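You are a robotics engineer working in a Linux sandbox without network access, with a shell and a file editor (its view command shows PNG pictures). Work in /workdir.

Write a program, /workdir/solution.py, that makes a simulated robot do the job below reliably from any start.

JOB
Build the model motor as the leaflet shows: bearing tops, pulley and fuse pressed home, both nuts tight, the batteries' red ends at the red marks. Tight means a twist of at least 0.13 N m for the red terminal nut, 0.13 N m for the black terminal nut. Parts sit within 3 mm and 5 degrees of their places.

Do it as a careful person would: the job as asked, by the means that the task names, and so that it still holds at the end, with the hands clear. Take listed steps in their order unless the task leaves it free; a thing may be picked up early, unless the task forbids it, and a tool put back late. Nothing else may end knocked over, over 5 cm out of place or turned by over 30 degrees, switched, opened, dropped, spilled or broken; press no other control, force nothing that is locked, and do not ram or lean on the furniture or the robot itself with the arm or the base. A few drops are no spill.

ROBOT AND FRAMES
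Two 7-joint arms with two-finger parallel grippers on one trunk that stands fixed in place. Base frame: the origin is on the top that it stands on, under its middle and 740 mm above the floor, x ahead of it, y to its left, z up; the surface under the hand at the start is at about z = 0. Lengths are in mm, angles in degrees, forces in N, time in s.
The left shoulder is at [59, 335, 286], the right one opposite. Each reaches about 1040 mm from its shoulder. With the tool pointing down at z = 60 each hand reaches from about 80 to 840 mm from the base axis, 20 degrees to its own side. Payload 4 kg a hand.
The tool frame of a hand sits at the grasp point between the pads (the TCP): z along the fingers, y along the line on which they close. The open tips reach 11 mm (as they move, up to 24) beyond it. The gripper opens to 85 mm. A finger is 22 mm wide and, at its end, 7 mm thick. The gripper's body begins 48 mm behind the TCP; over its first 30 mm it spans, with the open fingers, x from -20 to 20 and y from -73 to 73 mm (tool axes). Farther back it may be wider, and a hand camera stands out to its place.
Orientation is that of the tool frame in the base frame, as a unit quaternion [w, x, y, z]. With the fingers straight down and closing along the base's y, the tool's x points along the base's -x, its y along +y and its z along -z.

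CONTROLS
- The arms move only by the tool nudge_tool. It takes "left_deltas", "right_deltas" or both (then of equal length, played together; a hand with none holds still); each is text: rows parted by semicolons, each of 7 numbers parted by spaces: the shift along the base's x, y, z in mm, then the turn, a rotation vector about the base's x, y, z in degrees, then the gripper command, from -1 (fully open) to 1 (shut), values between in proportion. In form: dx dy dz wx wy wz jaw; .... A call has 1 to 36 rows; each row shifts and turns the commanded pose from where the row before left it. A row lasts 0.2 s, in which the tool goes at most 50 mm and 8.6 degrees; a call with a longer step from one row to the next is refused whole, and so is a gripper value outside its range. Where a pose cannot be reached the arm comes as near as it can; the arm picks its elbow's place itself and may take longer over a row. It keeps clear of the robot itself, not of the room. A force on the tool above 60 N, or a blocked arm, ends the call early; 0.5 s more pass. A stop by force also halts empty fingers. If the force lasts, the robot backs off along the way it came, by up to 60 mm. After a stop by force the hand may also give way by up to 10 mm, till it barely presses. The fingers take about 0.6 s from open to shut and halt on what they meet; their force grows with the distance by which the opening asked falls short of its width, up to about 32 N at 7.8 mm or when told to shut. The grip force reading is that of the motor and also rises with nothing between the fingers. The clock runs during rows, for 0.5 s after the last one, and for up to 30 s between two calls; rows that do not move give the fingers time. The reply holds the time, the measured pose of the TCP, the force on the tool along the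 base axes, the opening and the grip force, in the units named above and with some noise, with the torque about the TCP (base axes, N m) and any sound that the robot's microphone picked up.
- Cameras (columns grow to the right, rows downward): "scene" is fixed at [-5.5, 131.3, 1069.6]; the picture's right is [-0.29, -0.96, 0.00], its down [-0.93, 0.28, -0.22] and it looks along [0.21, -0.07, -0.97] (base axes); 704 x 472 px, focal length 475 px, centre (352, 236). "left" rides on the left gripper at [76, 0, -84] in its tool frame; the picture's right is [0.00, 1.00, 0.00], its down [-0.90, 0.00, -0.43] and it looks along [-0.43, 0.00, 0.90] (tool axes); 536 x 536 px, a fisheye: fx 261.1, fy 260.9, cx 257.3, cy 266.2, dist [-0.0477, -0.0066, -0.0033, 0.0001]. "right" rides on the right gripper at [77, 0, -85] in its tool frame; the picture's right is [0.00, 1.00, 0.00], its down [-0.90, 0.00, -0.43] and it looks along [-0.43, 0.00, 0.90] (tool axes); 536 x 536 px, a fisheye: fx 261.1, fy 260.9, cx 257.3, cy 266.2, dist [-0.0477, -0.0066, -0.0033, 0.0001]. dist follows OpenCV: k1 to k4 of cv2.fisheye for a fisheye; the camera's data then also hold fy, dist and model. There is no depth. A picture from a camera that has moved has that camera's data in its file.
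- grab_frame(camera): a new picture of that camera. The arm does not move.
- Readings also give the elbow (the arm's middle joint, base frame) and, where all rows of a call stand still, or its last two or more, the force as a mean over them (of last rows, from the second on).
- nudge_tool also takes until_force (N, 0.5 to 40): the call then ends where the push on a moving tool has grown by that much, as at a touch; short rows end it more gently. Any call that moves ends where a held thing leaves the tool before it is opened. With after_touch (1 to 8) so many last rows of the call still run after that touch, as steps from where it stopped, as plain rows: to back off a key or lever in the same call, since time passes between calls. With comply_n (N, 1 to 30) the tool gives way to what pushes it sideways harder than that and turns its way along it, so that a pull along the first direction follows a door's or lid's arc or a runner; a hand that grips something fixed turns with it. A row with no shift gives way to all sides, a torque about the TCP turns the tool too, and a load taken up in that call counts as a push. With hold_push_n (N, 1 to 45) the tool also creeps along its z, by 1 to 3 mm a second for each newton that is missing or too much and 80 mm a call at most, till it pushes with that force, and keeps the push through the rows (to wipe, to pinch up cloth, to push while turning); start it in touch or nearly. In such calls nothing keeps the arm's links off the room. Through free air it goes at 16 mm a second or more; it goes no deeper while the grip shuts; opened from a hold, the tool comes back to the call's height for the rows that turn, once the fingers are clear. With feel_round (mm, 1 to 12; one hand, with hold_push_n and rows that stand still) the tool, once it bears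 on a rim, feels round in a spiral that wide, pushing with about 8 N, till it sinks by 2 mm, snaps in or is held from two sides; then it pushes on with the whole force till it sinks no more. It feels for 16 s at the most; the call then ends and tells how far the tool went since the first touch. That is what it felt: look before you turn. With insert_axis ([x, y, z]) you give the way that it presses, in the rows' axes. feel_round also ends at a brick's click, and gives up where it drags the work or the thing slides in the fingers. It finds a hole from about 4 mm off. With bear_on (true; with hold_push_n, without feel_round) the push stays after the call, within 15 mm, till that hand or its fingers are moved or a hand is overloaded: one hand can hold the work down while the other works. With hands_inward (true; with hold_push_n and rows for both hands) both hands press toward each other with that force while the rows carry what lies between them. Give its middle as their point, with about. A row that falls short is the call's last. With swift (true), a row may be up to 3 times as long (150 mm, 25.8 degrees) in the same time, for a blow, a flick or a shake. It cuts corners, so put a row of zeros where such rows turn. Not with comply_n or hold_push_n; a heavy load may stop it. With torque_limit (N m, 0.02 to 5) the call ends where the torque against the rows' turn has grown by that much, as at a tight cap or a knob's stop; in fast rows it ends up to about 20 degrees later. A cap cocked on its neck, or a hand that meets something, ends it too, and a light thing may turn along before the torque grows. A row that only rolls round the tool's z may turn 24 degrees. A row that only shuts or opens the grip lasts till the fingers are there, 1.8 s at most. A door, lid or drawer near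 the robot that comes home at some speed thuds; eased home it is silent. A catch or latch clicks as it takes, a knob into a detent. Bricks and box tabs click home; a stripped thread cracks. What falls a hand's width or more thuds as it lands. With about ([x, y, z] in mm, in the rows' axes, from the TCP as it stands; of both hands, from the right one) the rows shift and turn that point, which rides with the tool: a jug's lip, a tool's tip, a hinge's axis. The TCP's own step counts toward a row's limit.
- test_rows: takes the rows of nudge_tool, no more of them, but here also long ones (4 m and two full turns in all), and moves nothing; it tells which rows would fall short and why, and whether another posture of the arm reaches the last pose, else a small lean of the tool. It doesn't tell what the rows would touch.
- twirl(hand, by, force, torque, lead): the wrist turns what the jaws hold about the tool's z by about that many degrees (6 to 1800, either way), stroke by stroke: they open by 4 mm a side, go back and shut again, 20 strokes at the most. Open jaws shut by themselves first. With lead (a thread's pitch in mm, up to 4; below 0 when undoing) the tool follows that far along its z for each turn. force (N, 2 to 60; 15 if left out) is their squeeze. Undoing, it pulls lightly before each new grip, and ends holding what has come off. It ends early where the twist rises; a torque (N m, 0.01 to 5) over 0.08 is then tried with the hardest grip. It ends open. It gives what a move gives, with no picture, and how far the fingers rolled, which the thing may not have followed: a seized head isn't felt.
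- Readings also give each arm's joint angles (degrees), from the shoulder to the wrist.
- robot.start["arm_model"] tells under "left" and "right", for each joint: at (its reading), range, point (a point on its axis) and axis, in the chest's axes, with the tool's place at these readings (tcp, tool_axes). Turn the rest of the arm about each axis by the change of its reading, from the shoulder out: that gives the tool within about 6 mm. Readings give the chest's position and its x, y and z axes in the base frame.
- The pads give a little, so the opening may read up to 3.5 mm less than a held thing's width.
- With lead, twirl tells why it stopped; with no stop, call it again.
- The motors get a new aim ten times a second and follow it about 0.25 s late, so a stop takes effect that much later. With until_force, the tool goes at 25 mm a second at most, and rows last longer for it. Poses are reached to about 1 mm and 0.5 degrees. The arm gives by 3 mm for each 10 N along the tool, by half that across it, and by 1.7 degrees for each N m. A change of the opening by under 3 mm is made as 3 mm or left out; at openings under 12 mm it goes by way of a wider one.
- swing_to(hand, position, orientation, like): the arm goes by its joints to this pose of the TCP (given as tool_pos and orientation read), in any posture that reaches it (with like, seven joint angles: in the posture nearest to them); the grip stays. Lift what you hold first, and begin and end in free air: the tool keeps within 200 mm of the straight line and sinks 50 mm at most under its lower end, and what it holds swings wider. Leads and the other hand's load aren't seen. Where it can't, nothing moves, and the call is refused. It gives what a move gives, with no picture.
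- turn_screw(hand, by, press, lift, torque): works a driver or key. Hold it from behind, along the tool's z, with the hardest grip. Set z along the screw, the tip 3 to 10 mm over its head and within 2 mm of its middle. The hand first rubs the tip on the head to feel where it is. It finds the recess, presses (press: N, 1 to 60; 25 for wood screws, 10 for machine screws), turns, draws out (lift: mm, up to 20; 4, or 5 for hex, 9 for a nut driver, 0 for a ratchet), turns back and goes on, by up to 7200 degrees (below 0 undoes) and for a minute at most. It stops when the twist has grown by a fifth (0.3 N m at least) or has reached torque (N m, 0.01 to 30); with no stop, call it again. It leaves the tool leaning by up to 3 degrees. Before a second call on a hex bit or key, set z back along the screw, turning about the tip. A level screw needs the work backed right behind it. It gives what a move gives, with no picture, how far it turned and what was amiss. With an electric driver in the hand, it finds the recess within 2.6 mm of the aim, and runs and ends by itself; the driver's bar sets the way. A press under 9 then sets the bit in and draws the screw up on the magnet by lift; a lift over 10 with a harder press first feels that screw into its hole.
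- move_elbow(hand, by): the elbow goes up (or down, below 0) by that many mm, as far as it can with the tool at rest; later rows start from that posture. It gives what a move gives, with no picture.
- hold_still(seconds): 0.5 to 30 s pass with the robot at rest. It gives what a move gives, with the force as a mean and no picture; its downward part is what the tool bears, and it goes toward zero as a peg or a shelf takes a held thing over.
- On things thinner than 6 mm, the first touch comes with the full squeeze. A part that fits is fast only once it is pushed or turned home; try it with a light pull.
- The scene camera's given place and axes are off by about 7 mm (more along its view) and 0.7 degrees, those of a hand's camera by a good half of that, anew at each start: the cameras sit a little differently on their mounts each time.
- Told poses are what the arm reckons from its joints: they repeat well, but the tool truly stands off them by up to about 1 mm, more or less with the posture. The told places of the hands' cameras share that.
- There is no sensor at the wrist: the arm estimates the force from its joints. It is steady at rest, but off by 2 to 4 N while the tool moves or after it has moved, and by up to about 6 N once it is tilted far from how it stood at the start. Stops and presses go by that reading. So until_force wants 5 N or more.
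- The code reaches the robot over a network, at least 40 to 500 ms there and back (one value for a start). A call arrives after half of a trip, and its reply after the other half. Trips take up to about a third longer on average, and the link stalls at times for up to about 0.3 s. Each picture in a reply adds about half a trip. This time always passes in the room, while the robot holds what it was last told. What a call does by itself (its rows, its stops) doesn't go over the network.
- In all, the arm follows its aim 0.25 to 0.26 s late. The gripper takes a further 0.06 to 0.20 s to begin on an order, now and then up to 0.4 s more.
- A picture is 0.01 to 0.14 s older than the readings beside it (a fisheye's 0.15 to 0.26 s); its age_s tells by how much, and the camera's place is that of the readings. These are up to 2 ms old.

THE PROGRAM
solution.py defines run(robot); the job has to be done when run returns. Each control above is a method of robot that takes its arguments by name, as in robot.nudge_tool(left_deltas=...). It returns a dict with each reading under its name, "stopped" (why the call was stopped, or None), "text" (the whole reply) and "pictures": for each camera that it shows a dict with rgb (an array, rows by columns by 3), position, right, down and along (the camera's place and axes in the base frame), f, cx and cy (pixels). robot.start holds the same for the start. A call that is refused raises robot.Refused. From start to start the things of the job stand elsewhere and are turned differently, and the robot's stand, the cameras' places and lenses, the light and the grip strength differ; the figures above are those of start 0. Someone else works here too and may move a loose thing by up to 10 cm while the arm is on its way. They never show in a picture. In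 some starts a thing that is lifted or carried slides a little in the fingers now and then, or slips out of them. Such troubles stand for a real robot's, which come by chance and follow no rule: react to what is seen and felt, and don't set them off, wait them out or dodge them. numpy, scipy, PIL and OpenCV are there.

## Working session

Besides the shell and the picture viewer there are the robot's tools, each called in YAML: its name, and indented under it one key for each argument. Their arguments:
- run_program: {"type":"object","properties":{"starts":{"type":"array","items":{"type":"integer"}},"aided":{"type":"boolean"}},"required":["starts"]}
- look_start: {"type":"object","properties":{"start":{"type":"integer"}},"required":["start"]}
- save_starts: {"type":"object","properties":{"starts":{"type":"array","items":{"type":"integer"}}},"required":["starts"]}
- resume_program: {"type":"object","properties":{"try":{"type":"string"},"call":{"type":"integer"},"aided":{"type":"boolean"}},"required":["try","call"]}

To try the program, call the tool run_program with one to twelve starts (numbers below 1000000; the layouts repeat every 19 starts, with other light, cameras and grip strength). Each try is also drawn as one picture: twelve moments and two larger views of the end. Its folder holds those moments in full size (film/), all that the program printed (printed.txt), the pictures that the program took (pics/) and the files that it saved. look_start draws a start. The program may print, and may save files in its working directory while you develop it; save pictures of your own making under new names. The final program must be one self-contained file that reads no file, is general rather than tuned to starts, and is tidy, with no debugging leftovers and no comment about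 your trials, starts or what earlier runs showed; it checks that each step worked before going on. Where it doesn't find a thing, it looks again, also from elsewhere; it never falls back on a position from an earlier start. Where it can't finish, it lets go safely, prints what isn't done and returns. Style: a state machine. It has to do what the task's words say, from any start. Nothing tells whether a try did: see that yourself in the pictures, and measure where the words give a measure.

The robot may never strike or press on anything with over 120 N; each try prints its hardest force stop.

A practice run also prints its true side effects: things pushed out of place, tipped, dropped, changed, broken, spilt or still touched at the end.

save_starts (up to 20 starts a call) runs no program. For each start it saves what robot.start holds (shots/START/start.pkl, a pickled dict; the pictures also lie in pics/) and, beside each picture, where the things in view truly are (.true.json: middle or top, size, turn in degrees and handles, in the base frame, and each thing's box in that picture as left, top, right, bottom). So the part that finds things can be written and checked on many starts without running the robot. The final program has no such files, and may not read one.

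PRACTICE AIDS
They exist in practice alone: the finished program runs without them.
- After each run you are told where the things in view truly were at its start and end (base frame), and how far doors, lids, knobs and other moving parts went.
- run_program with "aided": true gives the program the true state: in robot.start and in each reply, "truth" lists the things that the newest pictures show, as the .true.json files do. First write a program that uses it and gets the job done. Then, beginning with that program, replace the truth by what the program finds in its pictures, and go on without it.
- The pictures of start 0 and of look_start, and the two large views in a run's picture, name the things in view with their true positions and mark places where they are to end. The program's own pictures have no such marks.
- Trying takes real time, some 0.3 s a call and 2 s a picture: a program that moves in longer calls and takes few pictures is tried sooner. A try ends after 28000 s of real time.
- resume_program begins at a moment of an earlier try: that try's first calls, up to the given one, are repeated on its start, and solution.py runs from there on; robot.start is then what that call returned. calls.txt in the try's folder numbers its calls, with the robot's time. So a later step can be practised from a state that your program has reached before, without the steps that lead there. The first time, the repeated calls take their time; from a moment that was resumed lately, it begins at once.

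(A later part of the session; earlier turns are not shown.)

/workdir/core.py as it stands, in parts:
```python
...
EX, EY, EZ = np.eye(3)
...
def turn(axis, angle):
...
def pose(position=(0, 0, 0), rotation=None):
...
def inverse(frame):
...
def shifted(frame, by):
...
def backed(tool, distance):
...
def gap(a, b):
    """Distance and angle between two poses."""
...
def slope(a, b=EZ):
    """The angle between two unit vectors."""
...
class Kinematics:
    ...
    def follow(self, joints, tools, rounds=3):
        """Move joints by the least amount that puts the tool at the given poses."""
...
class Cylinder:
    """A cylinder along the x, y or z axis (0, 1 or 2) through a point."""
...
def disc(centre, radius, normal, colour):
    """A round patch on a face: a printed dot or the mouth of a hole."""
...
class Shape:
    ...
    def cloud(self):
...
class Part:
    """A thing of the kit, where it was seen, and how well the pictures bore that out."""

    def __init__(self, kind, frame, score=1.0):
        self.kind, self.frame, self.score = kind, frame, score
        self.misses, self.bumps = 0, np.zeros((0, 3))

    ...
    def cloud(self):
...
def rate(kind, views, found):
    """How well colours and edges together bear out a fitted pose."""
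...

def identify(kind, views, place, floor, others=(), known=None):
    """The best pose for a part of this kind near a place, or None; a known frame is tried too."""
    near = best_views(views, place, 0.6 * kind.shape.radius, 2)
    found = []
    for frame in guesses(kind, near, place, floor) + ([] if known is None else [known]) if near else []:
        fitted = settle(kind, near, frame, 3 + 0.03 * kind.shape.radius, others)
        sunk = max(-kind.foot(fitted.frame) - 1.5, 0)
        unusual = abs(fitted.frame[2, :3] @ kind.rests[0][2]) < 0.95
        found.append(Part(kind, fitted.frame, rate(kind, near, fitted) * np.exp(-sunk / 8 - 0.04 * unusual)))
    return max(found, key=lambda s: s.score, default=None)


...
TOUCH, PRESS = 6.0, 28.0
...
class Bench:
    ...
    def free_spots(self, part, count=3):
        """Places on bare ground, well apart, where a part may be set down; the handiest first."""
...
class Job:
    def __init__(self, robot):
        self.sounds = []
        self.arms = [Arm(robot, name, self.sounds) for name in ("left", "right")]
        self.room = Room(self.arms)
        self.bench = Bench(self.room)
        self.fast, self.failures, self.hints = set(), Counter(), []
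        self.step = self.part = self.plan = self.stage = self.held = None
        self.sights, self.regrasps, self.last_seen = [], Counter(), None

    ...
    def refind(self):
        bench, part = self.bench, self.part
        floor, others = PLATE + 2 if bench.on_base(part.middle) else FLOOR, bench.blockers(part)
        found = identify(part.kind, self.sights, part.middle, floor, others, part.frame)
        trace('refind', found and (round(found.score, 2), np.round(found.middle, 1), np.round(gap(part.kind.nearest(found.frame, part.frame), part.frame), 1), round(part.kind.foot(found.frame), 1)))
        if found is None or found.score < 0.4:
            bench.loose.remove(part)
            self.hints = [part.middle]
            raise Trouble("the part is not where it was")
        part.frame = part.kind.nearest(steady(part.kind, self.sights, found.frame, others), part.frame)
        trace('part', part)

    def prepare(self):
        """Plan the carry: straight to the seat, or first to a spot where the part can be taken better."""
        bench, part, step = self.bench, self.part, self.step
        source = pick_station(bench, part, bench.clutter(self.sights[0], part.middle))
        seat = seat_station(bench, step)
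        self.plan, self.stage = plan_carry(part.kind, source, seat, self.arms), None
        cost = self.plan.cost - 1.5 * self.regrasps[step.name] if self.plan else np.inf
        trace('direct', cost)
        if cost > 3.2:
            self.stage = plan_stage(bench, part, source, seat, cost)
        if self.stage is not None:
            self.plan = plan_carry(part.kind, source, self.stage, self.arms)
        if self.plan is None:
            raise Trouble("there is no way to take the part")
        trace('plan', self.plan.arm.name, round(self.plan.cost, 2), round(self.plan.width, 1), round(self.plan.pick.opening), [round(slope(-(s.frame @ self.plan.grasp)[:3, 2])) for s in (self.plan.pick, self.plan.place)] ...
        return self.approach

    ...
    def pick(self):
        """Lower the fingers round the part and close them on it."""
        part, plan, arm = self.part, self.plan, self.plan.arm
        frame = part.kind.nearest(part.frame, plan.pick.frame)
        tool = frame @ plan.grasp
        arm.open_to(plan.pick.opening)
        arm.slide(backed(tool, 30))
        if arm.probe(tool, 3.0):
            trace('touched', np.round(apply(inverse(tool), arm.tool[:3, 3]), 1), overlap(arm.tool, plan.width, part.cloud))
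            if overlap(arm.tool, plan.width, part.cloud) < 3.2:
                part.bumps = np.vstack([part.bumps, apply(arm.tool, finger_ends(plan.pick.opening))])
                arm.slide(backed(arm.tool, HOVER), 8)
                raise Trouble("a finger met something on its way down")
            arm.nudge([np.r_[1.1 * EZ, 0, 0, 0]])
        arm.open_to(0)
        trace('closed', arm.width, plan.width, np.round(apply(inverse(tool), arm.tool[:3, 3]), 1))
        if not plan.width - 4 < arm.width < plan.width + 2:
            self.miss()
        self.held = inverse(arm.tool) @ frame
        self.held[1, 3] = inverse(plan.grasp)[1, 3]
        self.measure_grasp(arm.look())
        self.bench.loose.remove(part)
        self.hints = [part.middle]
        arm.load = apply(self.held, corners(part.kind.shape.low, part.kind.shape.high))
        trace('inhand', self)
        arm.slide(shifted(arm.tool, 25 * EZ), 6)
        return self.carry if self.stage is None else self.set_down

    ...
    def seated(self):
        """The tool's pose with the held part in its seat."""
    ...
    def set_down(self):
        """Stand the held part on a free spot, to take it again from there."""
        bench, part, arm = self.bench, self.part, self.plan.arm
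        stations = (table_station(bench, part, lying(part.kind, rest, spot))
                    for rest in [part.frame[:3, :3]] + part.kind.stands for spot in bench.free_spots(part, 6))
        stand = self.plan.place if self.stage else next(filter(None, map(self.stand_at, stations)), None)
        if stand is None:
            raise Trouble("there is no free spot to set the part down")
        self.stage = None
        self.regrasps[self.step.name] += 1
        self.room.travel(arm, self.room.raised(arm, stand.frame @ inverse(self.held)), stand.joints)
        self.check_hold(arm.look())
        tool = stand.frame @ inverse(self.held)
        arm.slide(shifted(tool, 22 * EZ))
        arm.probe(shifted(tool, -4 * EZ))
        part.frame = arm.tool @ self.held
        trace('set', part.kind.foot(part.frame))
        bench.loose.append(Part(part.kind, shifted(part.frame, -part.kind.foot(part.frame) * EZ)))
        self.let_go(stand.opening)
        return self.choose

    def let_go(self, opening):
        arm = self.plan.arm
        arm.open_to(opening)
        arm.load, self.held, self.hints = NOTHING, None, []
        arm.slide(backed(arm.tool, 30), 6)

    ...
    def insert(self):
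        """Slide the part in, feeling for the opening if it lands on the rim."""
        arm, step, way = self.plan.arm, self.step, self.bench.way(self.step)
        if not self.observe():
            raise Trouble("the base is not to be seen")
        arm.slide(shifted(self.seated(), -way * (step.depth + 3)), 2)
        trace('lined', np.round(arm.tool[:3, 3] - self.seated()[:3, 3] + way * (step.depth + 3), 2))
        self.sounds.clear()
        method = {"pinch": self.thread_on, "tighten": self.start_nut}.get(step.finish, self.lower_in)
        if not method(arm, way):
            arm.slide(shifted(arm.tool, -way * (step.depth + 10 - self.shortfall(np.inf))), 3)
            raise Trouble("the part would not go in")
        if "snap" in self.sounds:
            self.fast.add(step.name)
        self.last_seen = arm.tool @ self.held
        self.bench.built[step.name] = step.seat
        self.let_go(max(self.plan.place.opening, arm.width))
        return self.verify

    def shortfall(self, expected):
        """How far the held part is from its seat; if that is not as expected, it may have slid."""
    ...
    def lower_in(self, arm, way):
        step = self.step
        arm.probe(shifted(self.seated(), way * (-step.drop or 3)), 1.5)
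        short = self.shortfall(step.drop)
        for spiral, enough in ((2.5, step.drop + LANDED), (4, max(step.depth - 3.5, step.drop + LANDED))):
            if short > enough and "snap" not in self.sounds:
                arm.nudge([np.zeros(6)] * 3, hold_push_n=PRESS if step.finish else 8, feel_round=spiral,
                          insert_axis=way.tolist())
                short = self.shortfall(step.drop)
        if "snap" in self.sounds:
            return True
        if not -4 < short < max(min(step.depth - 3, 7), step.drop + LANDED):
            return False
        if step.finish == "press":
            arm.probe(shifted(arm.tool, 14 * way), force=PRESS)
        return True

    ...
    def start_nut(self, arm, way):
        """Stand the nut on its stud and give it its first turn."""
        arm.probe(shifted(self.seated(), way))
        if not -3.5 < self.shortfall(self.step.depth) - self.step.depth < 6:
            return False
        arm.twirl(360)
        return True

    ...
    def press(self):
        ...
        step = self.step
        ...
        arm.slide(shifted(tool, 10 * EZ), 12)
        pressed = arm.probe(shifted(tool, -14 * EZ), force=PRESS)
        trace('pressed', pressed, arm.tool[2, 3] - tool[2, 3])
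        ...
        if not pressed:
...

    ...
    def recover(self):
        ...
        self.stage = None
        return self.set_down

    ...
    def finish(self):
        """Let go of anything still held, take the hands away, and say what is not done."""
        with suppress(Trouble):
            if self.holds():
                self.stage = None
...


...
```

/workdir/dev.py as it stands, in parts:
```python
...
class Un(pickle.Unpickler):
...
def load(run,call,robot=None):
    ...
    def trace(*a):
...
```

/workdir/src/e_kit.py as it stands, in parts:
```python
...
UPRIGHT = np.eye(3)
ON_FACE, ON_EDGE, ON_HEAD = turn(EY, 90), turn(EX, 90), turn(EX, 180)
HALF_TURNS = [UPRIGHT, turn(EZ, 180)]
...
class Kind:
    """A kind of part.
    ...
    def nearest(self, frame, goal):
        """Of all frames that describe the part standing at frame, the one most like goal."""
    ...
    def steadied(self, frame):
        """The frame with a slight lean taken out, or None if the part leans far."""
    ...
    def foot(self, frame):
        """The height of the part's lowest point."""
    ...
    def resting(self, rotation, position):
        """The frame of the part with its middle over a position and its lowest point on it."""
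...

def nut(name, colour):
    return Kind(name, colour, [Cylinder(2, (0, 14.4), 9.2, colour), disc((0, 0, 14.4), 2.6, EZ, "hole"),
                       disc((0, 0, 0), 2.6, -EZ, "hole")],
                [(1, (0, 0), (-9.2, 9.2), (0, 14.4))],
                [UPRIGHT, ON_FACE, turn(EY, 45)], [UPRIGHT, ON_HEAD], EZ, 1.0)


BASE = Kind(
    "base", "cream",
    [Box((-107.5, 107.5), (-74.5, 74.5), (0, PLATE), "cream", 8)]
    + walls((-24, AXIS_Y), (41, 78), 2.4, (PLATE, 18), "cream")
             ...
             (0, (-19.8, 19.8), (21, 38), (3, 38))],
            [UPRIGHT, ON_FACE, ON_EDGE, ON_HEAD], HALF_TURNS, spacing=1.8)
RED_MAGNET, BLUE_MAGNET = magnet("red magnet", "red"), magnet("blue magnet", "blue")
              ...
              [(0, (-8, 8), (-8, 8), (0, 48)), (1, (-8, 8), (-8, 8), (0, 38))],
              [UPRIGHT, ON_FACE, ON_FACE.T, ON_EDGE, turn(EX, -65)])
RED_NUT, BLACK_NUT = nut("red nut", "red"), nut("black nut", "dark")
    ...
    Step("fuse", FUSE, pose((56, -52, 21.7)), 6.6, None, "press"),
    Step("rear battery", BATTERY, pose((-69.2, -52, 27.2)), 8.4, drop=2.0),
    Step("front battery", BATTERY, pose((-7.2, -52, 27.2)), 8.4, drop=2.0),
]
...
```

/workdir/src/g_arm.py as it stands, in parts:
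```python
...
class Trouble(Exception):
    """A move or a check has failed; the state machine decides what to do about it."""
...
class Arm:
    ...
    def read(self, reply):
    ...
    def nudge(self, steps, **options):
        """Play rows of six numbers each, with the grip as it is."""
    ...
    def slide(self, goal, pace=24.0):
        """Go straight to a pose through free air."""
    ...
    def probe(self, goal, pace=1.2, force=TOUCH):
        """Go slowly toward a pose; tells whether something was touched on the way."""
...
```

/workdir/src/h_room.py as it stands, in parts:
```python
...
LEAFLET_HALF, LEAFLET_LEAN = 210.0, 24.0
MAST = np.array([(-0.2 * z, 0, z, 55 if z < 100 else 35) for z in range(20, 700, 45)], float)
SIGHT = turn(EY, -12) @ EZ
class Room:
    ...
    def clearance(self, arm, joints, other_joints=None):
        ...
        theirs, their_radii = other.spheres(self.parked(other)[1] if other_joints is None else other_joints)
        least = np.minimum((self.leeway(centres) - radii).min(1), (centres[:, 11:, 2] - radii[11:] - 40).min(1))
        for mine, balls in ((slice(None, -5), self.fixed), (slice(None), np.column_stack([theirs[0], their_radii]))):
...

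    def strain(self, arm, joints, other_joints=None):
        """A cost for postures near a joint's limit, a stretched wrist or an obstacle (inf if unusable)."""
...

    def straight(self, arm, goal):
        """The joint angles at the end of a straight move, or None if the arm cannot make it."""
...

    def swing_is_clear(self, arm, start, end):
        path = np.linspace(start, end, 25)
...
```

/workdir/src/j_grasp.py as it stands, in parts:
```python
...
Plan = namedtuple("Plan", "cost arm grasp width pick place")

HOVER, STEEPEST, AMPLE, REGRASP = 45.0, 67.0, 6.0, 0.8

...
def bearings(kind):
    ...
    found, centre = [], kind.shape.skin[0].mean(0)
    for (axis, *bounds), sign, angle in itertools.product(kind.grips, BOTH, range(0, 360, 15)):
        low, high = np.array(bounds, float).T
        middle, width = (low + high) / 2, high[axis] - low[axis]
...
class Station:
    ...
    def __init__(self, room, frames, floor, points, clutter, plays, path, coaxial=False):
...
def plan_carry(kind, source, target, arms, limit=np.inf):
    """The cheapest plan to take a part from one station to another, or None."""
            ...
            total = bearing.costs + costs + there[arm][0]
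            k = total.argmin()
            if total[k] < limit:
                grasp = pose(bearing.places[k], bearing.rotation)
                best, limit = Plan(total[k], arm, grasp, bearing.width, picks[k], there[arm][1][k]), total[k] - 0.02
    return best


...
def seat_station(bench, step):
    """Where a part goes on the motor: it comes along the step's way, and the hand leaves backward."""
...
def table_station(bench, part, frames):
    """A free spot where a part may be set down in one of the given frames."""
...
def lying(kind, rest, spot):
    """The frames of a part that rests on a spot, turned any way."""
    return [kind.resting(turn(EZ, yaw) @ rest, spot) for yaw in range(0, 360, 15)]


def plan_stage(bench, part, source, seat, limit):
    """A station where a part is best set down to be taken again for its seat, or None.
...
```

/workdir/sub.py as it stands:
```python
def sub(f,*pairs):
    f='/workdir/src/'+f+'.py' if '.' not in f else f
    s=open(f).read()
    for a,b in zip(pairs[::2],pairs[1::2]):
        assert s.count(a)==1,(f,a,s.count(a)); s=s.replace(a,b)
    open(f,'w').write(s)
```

```bash
cd /workdir && cat > tmp/e2.py <<'EOF'
from sub import sub
s=open('src/e_kit.py').read()
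a=s.index('def nut('); b=s.index('BASE = Kind(')
s=s[:a]+'''def nut(name, colour):
    return Kind(name, colour,
                [Cylinder(2, (0, 3.2), 6, colour), Cylinder(2, (3.2, 14.4), 9.3, colour),
                 disc((0, 0, 14.4), 2.6, EZ, "hole"), disc((0, 0, 0), 2.6, -EZ, "hole")],
                [(1, (0, 0), (-9.3, 9.3), (3.2, 14.4))],
                [UPRIGHT, ON_FACE, turn(EY, 45), turn(EY, 135), ON_HEAD], round_axis=EZ, spacing=1.0,
                stands=[UPRIGHT, ON_FACE])


'''+s[b:]
open('src/e_kit.py','w').write(s)
sub('e_kit','pose((-69.2, -52, 27.2))','pose((-68.6, -52, 27.2))','pose((-7.2, -52, 27.2))','pose((-6.6, -52, 27.2))',
'[UPRIGHT, ON_FACE, ON_EDGE, ON_HEAD], HALF_TURNS, spacing=1.8)','[UPRIGHT, ON_FACE, ON_EDGE, ON_HEAD], HALF_TURNS, spacing=1.8, stands=[UPRIGHT, ON_FACE])',
'[UPRIGHT, ON_FACE, ON_FACE.T, ON_EDGE, turn(EX, -65)])','[UPRIGHT, ON_FACE, ON_FACE.T, ON_EDGE, turn(EX, -65), ON_HEAD], stands=[UPRIGHT, ON_FACE])')
sub('f_search',
'''def identify(kind, views, place, floor, others=(), known=None):
    """The best pose for a part of this kind near a place, or None; a known frame is tried too."""''',
'''def identify(kind, views, place, floor, others=(), known=None, trust=1.0):
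    """The best pose for a part of this kind near a place, or None.

    A known frame is tried too; its score is multiplied by trust."""''',
'''        unusual = abs(fitted.frame[2, :3] @ kind.rests[0][2]) < 0.95
        found.append(Part(kind, fitted.frame, rate(kind, near, fitted) * np.exp(-sunk / 8 - 0.04 * unusual)))''',
'''        unusual = max((fitted.frame @ a)[2, :3] @ kind.rests[0][2] for a in kind.alike) < 0.95
        weight = np.exp(-sunk / 8 - 0.04 * unusual) * (trust if frame is known else 1)
        found.append(Part(kind, fitted.frame, weight * rate(kind, near, fitted)))''',
'''    def __init__(self, kind, frame, score=1.0):
        self.kind, self.frame, self.score = kind, frame, score''',
'''    def __init__(self, kind, frame, score=1.0, trust=1.0):
        self.kind, self.frame, self.score, self.trust = kind, frame, score, trust''')
sub('h_room','55 if z < 100 else 35','55 if z < 100 else 27','(centres[:, 11:, 2] - radii[11:] - 40)','(centres[:, 13:, 2] - radii[13:] - 40)')
sub('j_grasp','range(0, 360, 15)):\n        low, high','np.arange(0, 360, 7.5)):\n        low, high',
'''            k = total.argmin()
            if total[k] < limit:
                grasp = pose(bearing.places[k], bearing.rotation)
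                best, limit = Plan(total[k], arm, grasp, bearing.width, picks[k], there[arm][1][k]), total[k] - 0.02
''','''            k = total.argmin()
            grasp, ends = pose(bearing.places[k], bearing.rotation), (picks[k], there[arm][1][k])
            if total[k] < limit and all(source.room.can_back(arm, end.joints, end.frame @ grasp, back)
                                        for end, back in zip(ends, (HOVER, 15))):
                best, limit = Plan(total[k], arm, grasp, bearing.width, *ends), total[k] - 0.02
''',
'''    return [kind.resting(turn(EZ, yaw) @ rest, spot) for yaw in range(0, 360, 15)]''',
'''    frames = []
    for alike in kind.alike:
        if all(slope((rest @ alike[:3, :3])[2], frame[2, :3]) > 1 for frame in frames):
            frames += [kind.resting(turn(EZ, yaw) @ rest, spot) @ alike for yaw in range(0, 360, 15)]
    return frames''')
s=open('src/j_grasp.py').read()
a=s.index('def plan_stage(')
s=s[:a]+'''def stops(bench, part, target, limit):
    """Stations on the table from which a part can be carried to a target, with the cost of that."""
    kind, square = part.kind, part.kind.steadied(part.frame)
    rests = list(kind.stands)
    if square is not None and all(gap(kind.nearest(frame, square), square)[1] > 20
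                                  for rest in rests for frame in lying(kind, rest, (0, 0, 0))):
        rests.append(square[:3, :3])
    for rest, spot in itertools.product(rests, bench.free_spots(part)):
        frames = lying(kind, rest, spot)
        for _ in range(2):
            plan = frames and plan_carry(kind, table_station(bench, part, frames), target, bench.room.arms, limit)
            if not plan:
                break
            near = [gap(kind.nearest(f, plan.pick.frame), plan.pick.frame)[1] < 20 for f in frames]
            trace('stop', np.round(rest[2]), spot, round(plan.cost, 2))
            yield plan.cost, table_station(bench, part, list(itertools.compress(frames, near)))
            frames = [f for f, used in zip(frames, near) if not used]


def plan_route(bench, part, source, seat, toll):
    """The first carry on a part's cheapest way to its seat, and whether it ends there.

    The part may be set down on the table up to twice, at a toll, to be taken anew."""
    targets, best, least = [(0.0, seat)], (None, True), np.inf
    for share, enough in ((1.0, 3.2), (0.6, 5.6), (0.6, np.inf)):
        for ahead, target in targets:
            plan = plan_carry(part.kind, source, target, bench.room.arms, (least - ahead) / share)
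            trace('first', round(ahead, 2), plan and round(plan.cost, 2))
            if plan is not None:
                best, least = (plan, target is seat), ahead + share * plan.cost - 0.1
        if least < np.inf and best[0].cost < enough or enough == np.inf:
            break
        targets = sorted(((ahead + share * cost + toll, stop) for ahead, target in targets[:1]
                          for cost, stop in stops(bench, part, target, (least - ahead - toll - 0.3) / share)),
                         key=lambda entry: entry[0])
    return best
'''
open('src/j_grasp.py','w').write(s)
sub('j_grasp','HOVER, STEEPEST, AMPLE, REGRASP = 45.0, 67.0, 6.0, 0.8','HOVER, STEEPEST, AMPLE = 45.0, 68.0, 6.0')
s=open('src/h_room.py').read()
a=s.index('    def straight('); b=s.index('    def swing_is_clear(')
s=s[:a]+'''    def can_back(self, arm, joints, tool, distance):
        """Whether the arm, in about this posture, reaches a pose and one further back along the fingers."""
        joints, error = arm.kinematics.follow([joints, joints], [tool, backed(tool, distance)], 4)
        return error.max() < 1 and np.isfinite(self.strain(arm, joints)).all()

'''+s[b:]
open('src/h_room.py','w').write(s)
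sub('k_job',
'''        self.step = self.part = self.plan = self.stage = self.held = None
        self.sights, self.regrasps, self.last_seen = [], Counter(), None''',
'''        self.step = self.part = self.plan = self.held = self.last_seen = self.spot = None
        self.sights, self.regrasps = [], Counter()''',
'''others, part.frame)
        trace('refind\'''','''others, part.frame, part.trust)
        trace('refind\'''',
'''        seat = seat_station(bench, step)
        self.plan, self.stage = plan_carry(part.kind, source, seat, self.arms), None
        cost = self.plan.cost - 1.5 * self.regrasps[step.name] if self.plan else np.inf
        trace('direct', cost)
        if cost > 3.2:
            self.stage = plan_stage(bench, part, source, seat, cost)
        if self.stage is not None:
            self.plan = plan_carry(part.kind, source, self.stage, self.arms)
        if self.plan is None:
            raise Trouble("there is no way to take the part")
''','''        toll = 0.8 + self.regrasps[step.name]
        self.plan, direct = plan_route(bench, part, source, seat_station(bench, step), toll)
        if self.plan is None:
            raise Trouble("there is no way to take the part")
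        self.spot = None if direct else self.plan.place
''',
"self.stage and 'STAGE')","'' if direct else 'STAGE')",
'''            arm.nudge([np.r_[1.1 * EZ, 0, 0, 0]])
''','''            arm.nudge([np.r_[1.1 * EZ, 0, 0, 0]])
        elif np.ptp(part.cloud[:, 2]) < 8:
            arm.probe(shifted(tool, -4 * EZ), 0.8)
''',
'''        return self.carry if self.stage is None else self.set_down''','''        return self.carry if self.spot is None else self.set_down''',
'''        stand = self.plan.place if self.stage else next(filter(None, map(self.stand_at, stations)), None)
''','''        stand, self.spot = self.spot or next(filter(None, map(self.stand_at, stations)), None), None
''',
'''        self.stage = None
        self.regrasps''','''        self.regrasps''',
'''shifted(part.frame, -part.kind.foot(part.frame) * EZ)))''','''shifted(part.frame, -part.kind.foot(part.frame) * EZ), trust=1.15))''',
'''        self.stage = None
        return self.set_down''','''        return self.set_down''',
'''                self.stage = None
''','',
'''        arm.slide(backed(arm.tool, 30), 6)''','''        with suppress(Trouble):
            arm.slide(backed(arm.tool, 25), 6)''',
'''arm.probe(shifted(arm.tool, 14 * way), force=PRESS)''','''arm.probe(shifted(arm.tool, 24 * way), force=PRESS)''',
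'''        pressed = arm.probe(shifted(tool, -14 * EZ), force=PRESS)''','''        pressed = arm.probe(shifted(tool, -18 * EZ), force=PRESS)''',
'''        """Stand the nut on its stud and give it its first turn."""
        arm.probe(shifted(self.seated(), way))
        if not -3.5 < self.shortfall(self.step.depth) - self.step.depth < 6:
''','''        """Stand the nut on its stud and give it its first turn; one that finds no thread is upside down."""
        arm.probe(shifted(self.seated(), way))
        short = self.shortfall(self.step.depth)
        if short < 1:
            middle = pose(self.part.kind.shape.middle)
            flip = middle @ pose(rotation=ON_HEAD) @ inverse(middle)
            self.held, self.part.frame = self.held @ flip, self.part.frame @ flip
        if not 1 <= short < self.step.depth + 6:
''',
'''            arm.slide(shifted(arm.tool, -way * (step.depth + 10 - self.shortfall(np.inf))), 3)''',
'''            arm.slide(shifted(arm.tool, -way * (step.depth + 8)), 3)''')
EOF
./py tmp/e2.py; cat > tmp/pr.py <<'EOF'
from off import *
import dev
core.trace=lambda *a: print('  ',*a) if a[0]!='part' else None
for a in sys.argv[1:]:
    run,call=a.split(':'); job,name=dev.load(run,int(call)); print(a,name,job.step.name); t0=time.time(); job.part.trust=1
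    try: job.refind(); print('   up',np.round(job.part.frame[:3,2],2)); job.prepare()
    except Trouble as e: print(e)
    print('   time',round(time.time()-t0,1))
EOF
./py tmp/pr.py 020_start20:728 020_start28:802 020_start19:662 020_start19:720 020_start28:609 020_start28:435 2>&1 | cut -c1-150
```

```text
020_start20:728 prepare fuse
   refind (np.float64(0.82), array([456.2, 376.1,   8.1]), array([0.5, 1.5]), 5.1)
   steady [(0.75, 5.1), (0.89, 5.0)]
   up [ 0.96  0.3  -0.  ]
   first 0.0 None
   stop [0. 1. 0.] [429. -46.   0.] 5.5
   stop [0. 1. 0.] [429. -46.   0.] 5.56
   stop [0. 1. 0.] [168. -82.   0.] 5.32
   stop [0. 1. 0.] [168. -82.   0.] 5.46
   stop [0. 1. 0.] [450. 113.   0.] 5.24
   stop [0. 1. 0.] [450. 113.   0.] 5.38
   first 6.04 3.58
   first 6.12 None
   first 6.18 None
   first 6.26 None
   first 6.3 None
   first 6.36 None
   plan left 3.58 18.8 27 [0, 0] [ 0.  22.7 -5. ] STAGE
   time 15.7
020_start28:802 prepare fuse
   refind (np.float64(0.83), array([480.5, 325. ,   8.7]), array([1.1, 3.1]), 5.4)
   steady [(0.71, 5.3), (0.75, 5.1)]
   up [-0.61 -0.79 -0.  ]
   first 0.0 7.71
   stop [0. 1. 0.] [198.  92.   0.] 5.39
   stop [0. 1. 0.] [198.  92.   0.] 5.6
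   stop [0. 1. 0.] [177. -37.   0.] 5.39
   stop [0. 1. 0.] [177. -37.   0.] 5.49
   stop [0. 1. 0.] [153. 224.   0.] 5.21
   stop [0. 1. 0.] [153. 224.   0.] 5.21
   first 6.01 None
   first 6.01 None
   first 6.19 None
   first 6.19 None
   first 6.29 None
   first 6.4 None
   plan right 7.71 18.8 33 [60, 30] [  0.  -19.7  22.6] 
   time 12.9
020_start19:662 prepare red nut
   refind (np.float64(0.82), array([ 313.5, -363. ,    7.8]), array([ 14.4, 179.8]), -1.5)
   steady [(0.72, -1.5), (0.81, -0.0)]
   up [ 0.17 -0.99 -0.  ]
   first 0.0 None
   stop [0. 0. 1.] [432. -52.   0.] 1.08
   stop [0. 0. 1.] [168. -76.   0.] 1.08
   stop [0. 0. 1.] [447. 107.   0.] 1.08
   first 1.88 7.75
   first 1.88 7.12
   first 1.88 None
   stop [0. 0. 1.] [432. -52.   0.] 0.85
   stop [0. 0. 1.] [168. -76.   0.] 0.85
   stop [0. 0. 1.] [447. 107.   0.] 0.85
   stop [-1.  0.  0.] [432. -52.   0.] 4.52
   stop [-1.  0.  0.] [432. -52.   0.] 4.76
   stop [-1.  0.  0.] [168. -76.   0.] 4.57
   stop [-1.  0.  0.] [168. -76.   0.] 4.77
   stop [-1.  0.  0.] [447. 107.   0.] 4.51
   stop [-1.  0.  0.] [447. 107.   0.] 5.03
   first 3.19 None
   first 3.19 None
   first 3.19 None
   first 5.39 None
   first 5.4 None
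   first 5.43 None
   first 5.54 None
   first 5.54 None
   first 5.7 None
   plan right 7.12 18.6 33 [30, 60] [-17.8   0.   24. ] STAGE
   time 35.8
020_start19:720 prepare red nut
   refind (np.float64(0.82), array([433.2, -54. ,   5.8]), array([1.5, 0.6]), -1.5)
   steady [(0.74, -2.1), (0.86, -0.0)]
   up [0. 0. 1.]
   first 0.0 1.08
   plan left 1.08 18.6 33 [0, 0] [ 0.   0.  28.4] 
   time 0.6
020_start28:609 prepare red nut
   refind (np.float64(0.85), array([ 296.3, -351.4,    9.8]), array([0.2, 0.2]), 0.2)
   up [-0.15 -0.72  0.68]
   first 0.0 None
   stop [0. 0. 1.] [198.  98.   0.] 1.08
   stop [0. 0. 1.] [177. -31.   0.] 1.08
   stop [0. 0. 1.] [150. 221.   0.] 1.36
   first 1.88 4.08
   first 1.88 None
   first 2.16 None
   plan left 4.08 18.6 33 [13, 52] [-9.2  0.  28.1] STAGE
   time 9.9
020_start28:435 prepare pulley
   refind (np.float64(0.83), array([ 375.4, -284.8,   11.6]), array([0.2, 0.9]), 4.8)
   steady [(0.65, 4.9), (0.76, 5.0)]
   up [-0. -0.  1.]
   first 0.0 3.62
   stop [-1.  0.  0.] [189.  98.   0.] 1.17
   stop [-1.  0.  0.] [189.  98.   0.] 1.17
   stop [-1.  0.  0.] [168. -31.   0.] 1.17
   stop [-1.  0.  0.] [168. -31.   0.] 1.17
   stop [-1.  0.  0.] [141. 221.   0.] 1.38
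   stop [-1.  0.  0.] [141. 221.   0.] 1.51
   first 1.97 None
   first 1.97 None
   first 1.97 None
   first 1.97 None
   first 2.18 None
   first 2.31 None
   plan left 3.62 32.0 46 [52, 37] [-10.1   0.   25.3] 
   time 7.6
```

```bash
cd /workdir && ls && wc -l src/*.py && cat solution.py && cat build.py && cat dev.py
```

```text
__pycache__
build.py
core.py
dev.py
dimfit.py
exp.py
geo.py
lg
lib0.py
lib1.py
mot.py
off.py
pics
py
runs
shots
solution.py
src
start0
sub.py
tmp
truth.py
two
   100 src/a_geom.py
    97 src/b_kin.py
   225 src/c_shape.py
   264 src/d_view.py
   202 src/e_kit.py
   239 src/f_search.py
   180 src/g_arm.py
   173 src/h_room.py
   253 src/i_bench.py
   199 src/j_grasp.py
   504 src/k_job.py
  2436 total
import sys; sys.path.insert(0,'/workdir'); import dev
def run(robot): dev.main(robot)
import glob,re,sys
def text(): return ''.join(open(f).read() for f in sorted(glob.glob('/workdir/src/*.py')))
def final(): return re.sub(r'(?m)^ *trace\(.*\n','',text())
if __name__=='__main__':
    t=text()+'\n\ndef trace(*a): pass\n'
    if t!=open('/workdir/core.py').read(): open('/workdir/core.py','w').write(t)
    print(len(t.splitlines()),'lines')
import sys,pickle,time,json,os,glob,traceback,io,zlib
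import numpy as np
class Rec:
    """robot wrapper that records every call"""
    def __init__(s,robot,n=0):
        s._r=robot; s.start=robot.start; s.Refused=robot.Refused; s.n=n; s.f=open('log.txt','w'); s.rec=open('rec.pkl','wb'); s.t0=time.time(); s.last=robot.start
        pickle.dump(('start',{},robot.start),s.rec)
    def log(s,*a):
        with np.printoptions(suppress=True,precision=2,legacy='1.25'): print(f'[{s.n} {time.time()-s.t0:.0f}s]',*a,file=s.f,flush=True)
    def __getattr__(s,name):
        if name.startswith('_'): raise AttributeError(name)
        def f(**k):
            try: r=getattr(s._r,name)(**k)
            except s.Refused as e:
                s.log('REFUSED',name,e); pickle.dump((name,k,('refused',str(e))),s.rec); raise
            s.n+=1
            q=r
            if r.get('pictures'): q=dict(r,pictures={c:dict(p,rgb=None) for c,p in r['pictures'].items()})
            pickle.dump((name,k,q,s.n),s.rec); s.rec.flush(); s.last=r
            return r
        return f
def kinds():
    import core
    return {k.name:k for k in vars(core).values() if isinstance(k,core.Kind)}
class Pk(pickle.Pickler):
    def persistent_id(s,o):
        import core
        if isinstance(o,Rec): return ('robot',)
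        if isinstance(o,core.Kind): return ('kind',o.name)
        if isinstance(o,core.Step): return ('step',o.name)
        if isinstance(o,core.View): return ('view',o.file,o.lens,o.blockers[0][1],o.width)
def view_from(file,lens,tool,width):
    import core,cv2
    p=json.load(open(file.replace('.png','.json'))); p['rgb']=cv2.imread(file)[:,:,::-1]
    v=core.View(p,lens,[(core.hand_shape(width),tool,1.0)]); v.file=file; v.width=width; return v
class Un(pickle.Unpickler):
    def persistent_load(s,p):
        import core
        if p[0]=='robot': return s.robot
        if p[0]=='kind': return kinds()[p[1]]
        if p[0]=='step': return core.STEP[p[1]]
        if p[1] not in s.cache: s.cache[p[1]]=view_from(*p[1:])
        return s.cache[p[1]]
def load(run,call,robot=None):
    u=Un(open(sorted(glob.glob(f'/workdir/runs/{run}/ck/{call:04d}_*.pkl'))[0],'rb')); u.robot=robot; u.cache={}; return u.load()
def nearest(r,kind,point):
    from truth import KEY
    name={'bearing post':'post','brush holder':'holder','bearing top':'top'}.get(kind.name,kind.name)
    ts=[t for t in r.last.get('truth',[]) if KEY.get(t['name'])==name]
    return min(ts,key=lambda t:np.linalg.norm(point-t['centre']),default=None)
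def main(robot,resume=None,state=None,hook=None):
    import core
    r=Rec(robot,resume[1] if resume else 0); os.makedirs('ck',exist_ok=True); os.makedirs('v',exist_ok=True); count=[0]
    look=core.Arm.look
    def look2(arm):
        import cv2
        v=look(arm); v.width=round(arm.width); v.file=os.path.abspath(f'v/{r.n:04d}.png'); p=r.last['pictures'][arm.name]
        cv2.imwrite(v.file,np.ascontiguousarray(p['rgb'][:,:,::-1])); json.dump({k:np.asarray(x).tolist() for k,x in p.items() if k!='rgb'},open(v.file.replace('.png','.json'),'w')); return v
    core.Arm.look=look2
    def trace(*a):
        if a[0]=='state':
            job,st=a[1:]; count[0]+=1
            Pk(open(f'ck/{r.n:04d}_{count[0]:03d}.pkl','wb')).dump((job,st.__name__)); r.log('==',st.__name__,job.step and job.step.name)
            if hook: hook(job,st,r)
        elif a[0]=='read':
            if a[1].get('heard'): r.log('HEARD',a[1]['heard'])
        elif a[0]=='part':
            t=nearest(r,a[1].kind,a[1].middle)
            if t: r.log('  T part err',np.round(a[1].middle-t['centre'],1),'tilt',t['tilt'],round(core.slope(a[1].frame[:3,2])))
        elif a[0]=='inhand':
            job=a[1]; arm=job.plan.arm; k=job.part.kind; m=core.apply(job.held,k.shape.middle); t=nearest(r,k,core.apply(arm.tool,m))
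            if t: r.log('  T inhand',np.round(core.apply(core.inverse(arm.tool),t['centre'])-m,1),'tilt',t['tilt'],round(core.slope((arm.tool@job.held)[:3,2])))
        elif a[0]=='aim': pass
        else: r.log(*a)
    core.trace=trace
    try:
        if resume:
            job,name=load(*resume,r)
            for arm in job.arms: arm.read(robot.start) if arm.name+'_tool_pos' in robot.start else None
            st=state(job,r) if state else getattr(job,name)
        else: job=core.Job(r); st=job.survey
        job.run(st)
    except StopIteration: r.log('stopped by hook')
    except Exception: r.log(traceback.format_exc()); print('EXCEPTION')
def records(run):
    f=open(glob.glob(f'/workdir/runs/{run}*/rec.pkl')[0],'rb'); out=[]
    while True:
        try: out.append(pickle.load(f))
        except (EOFError,pickle.UnpicklingError): return out
```

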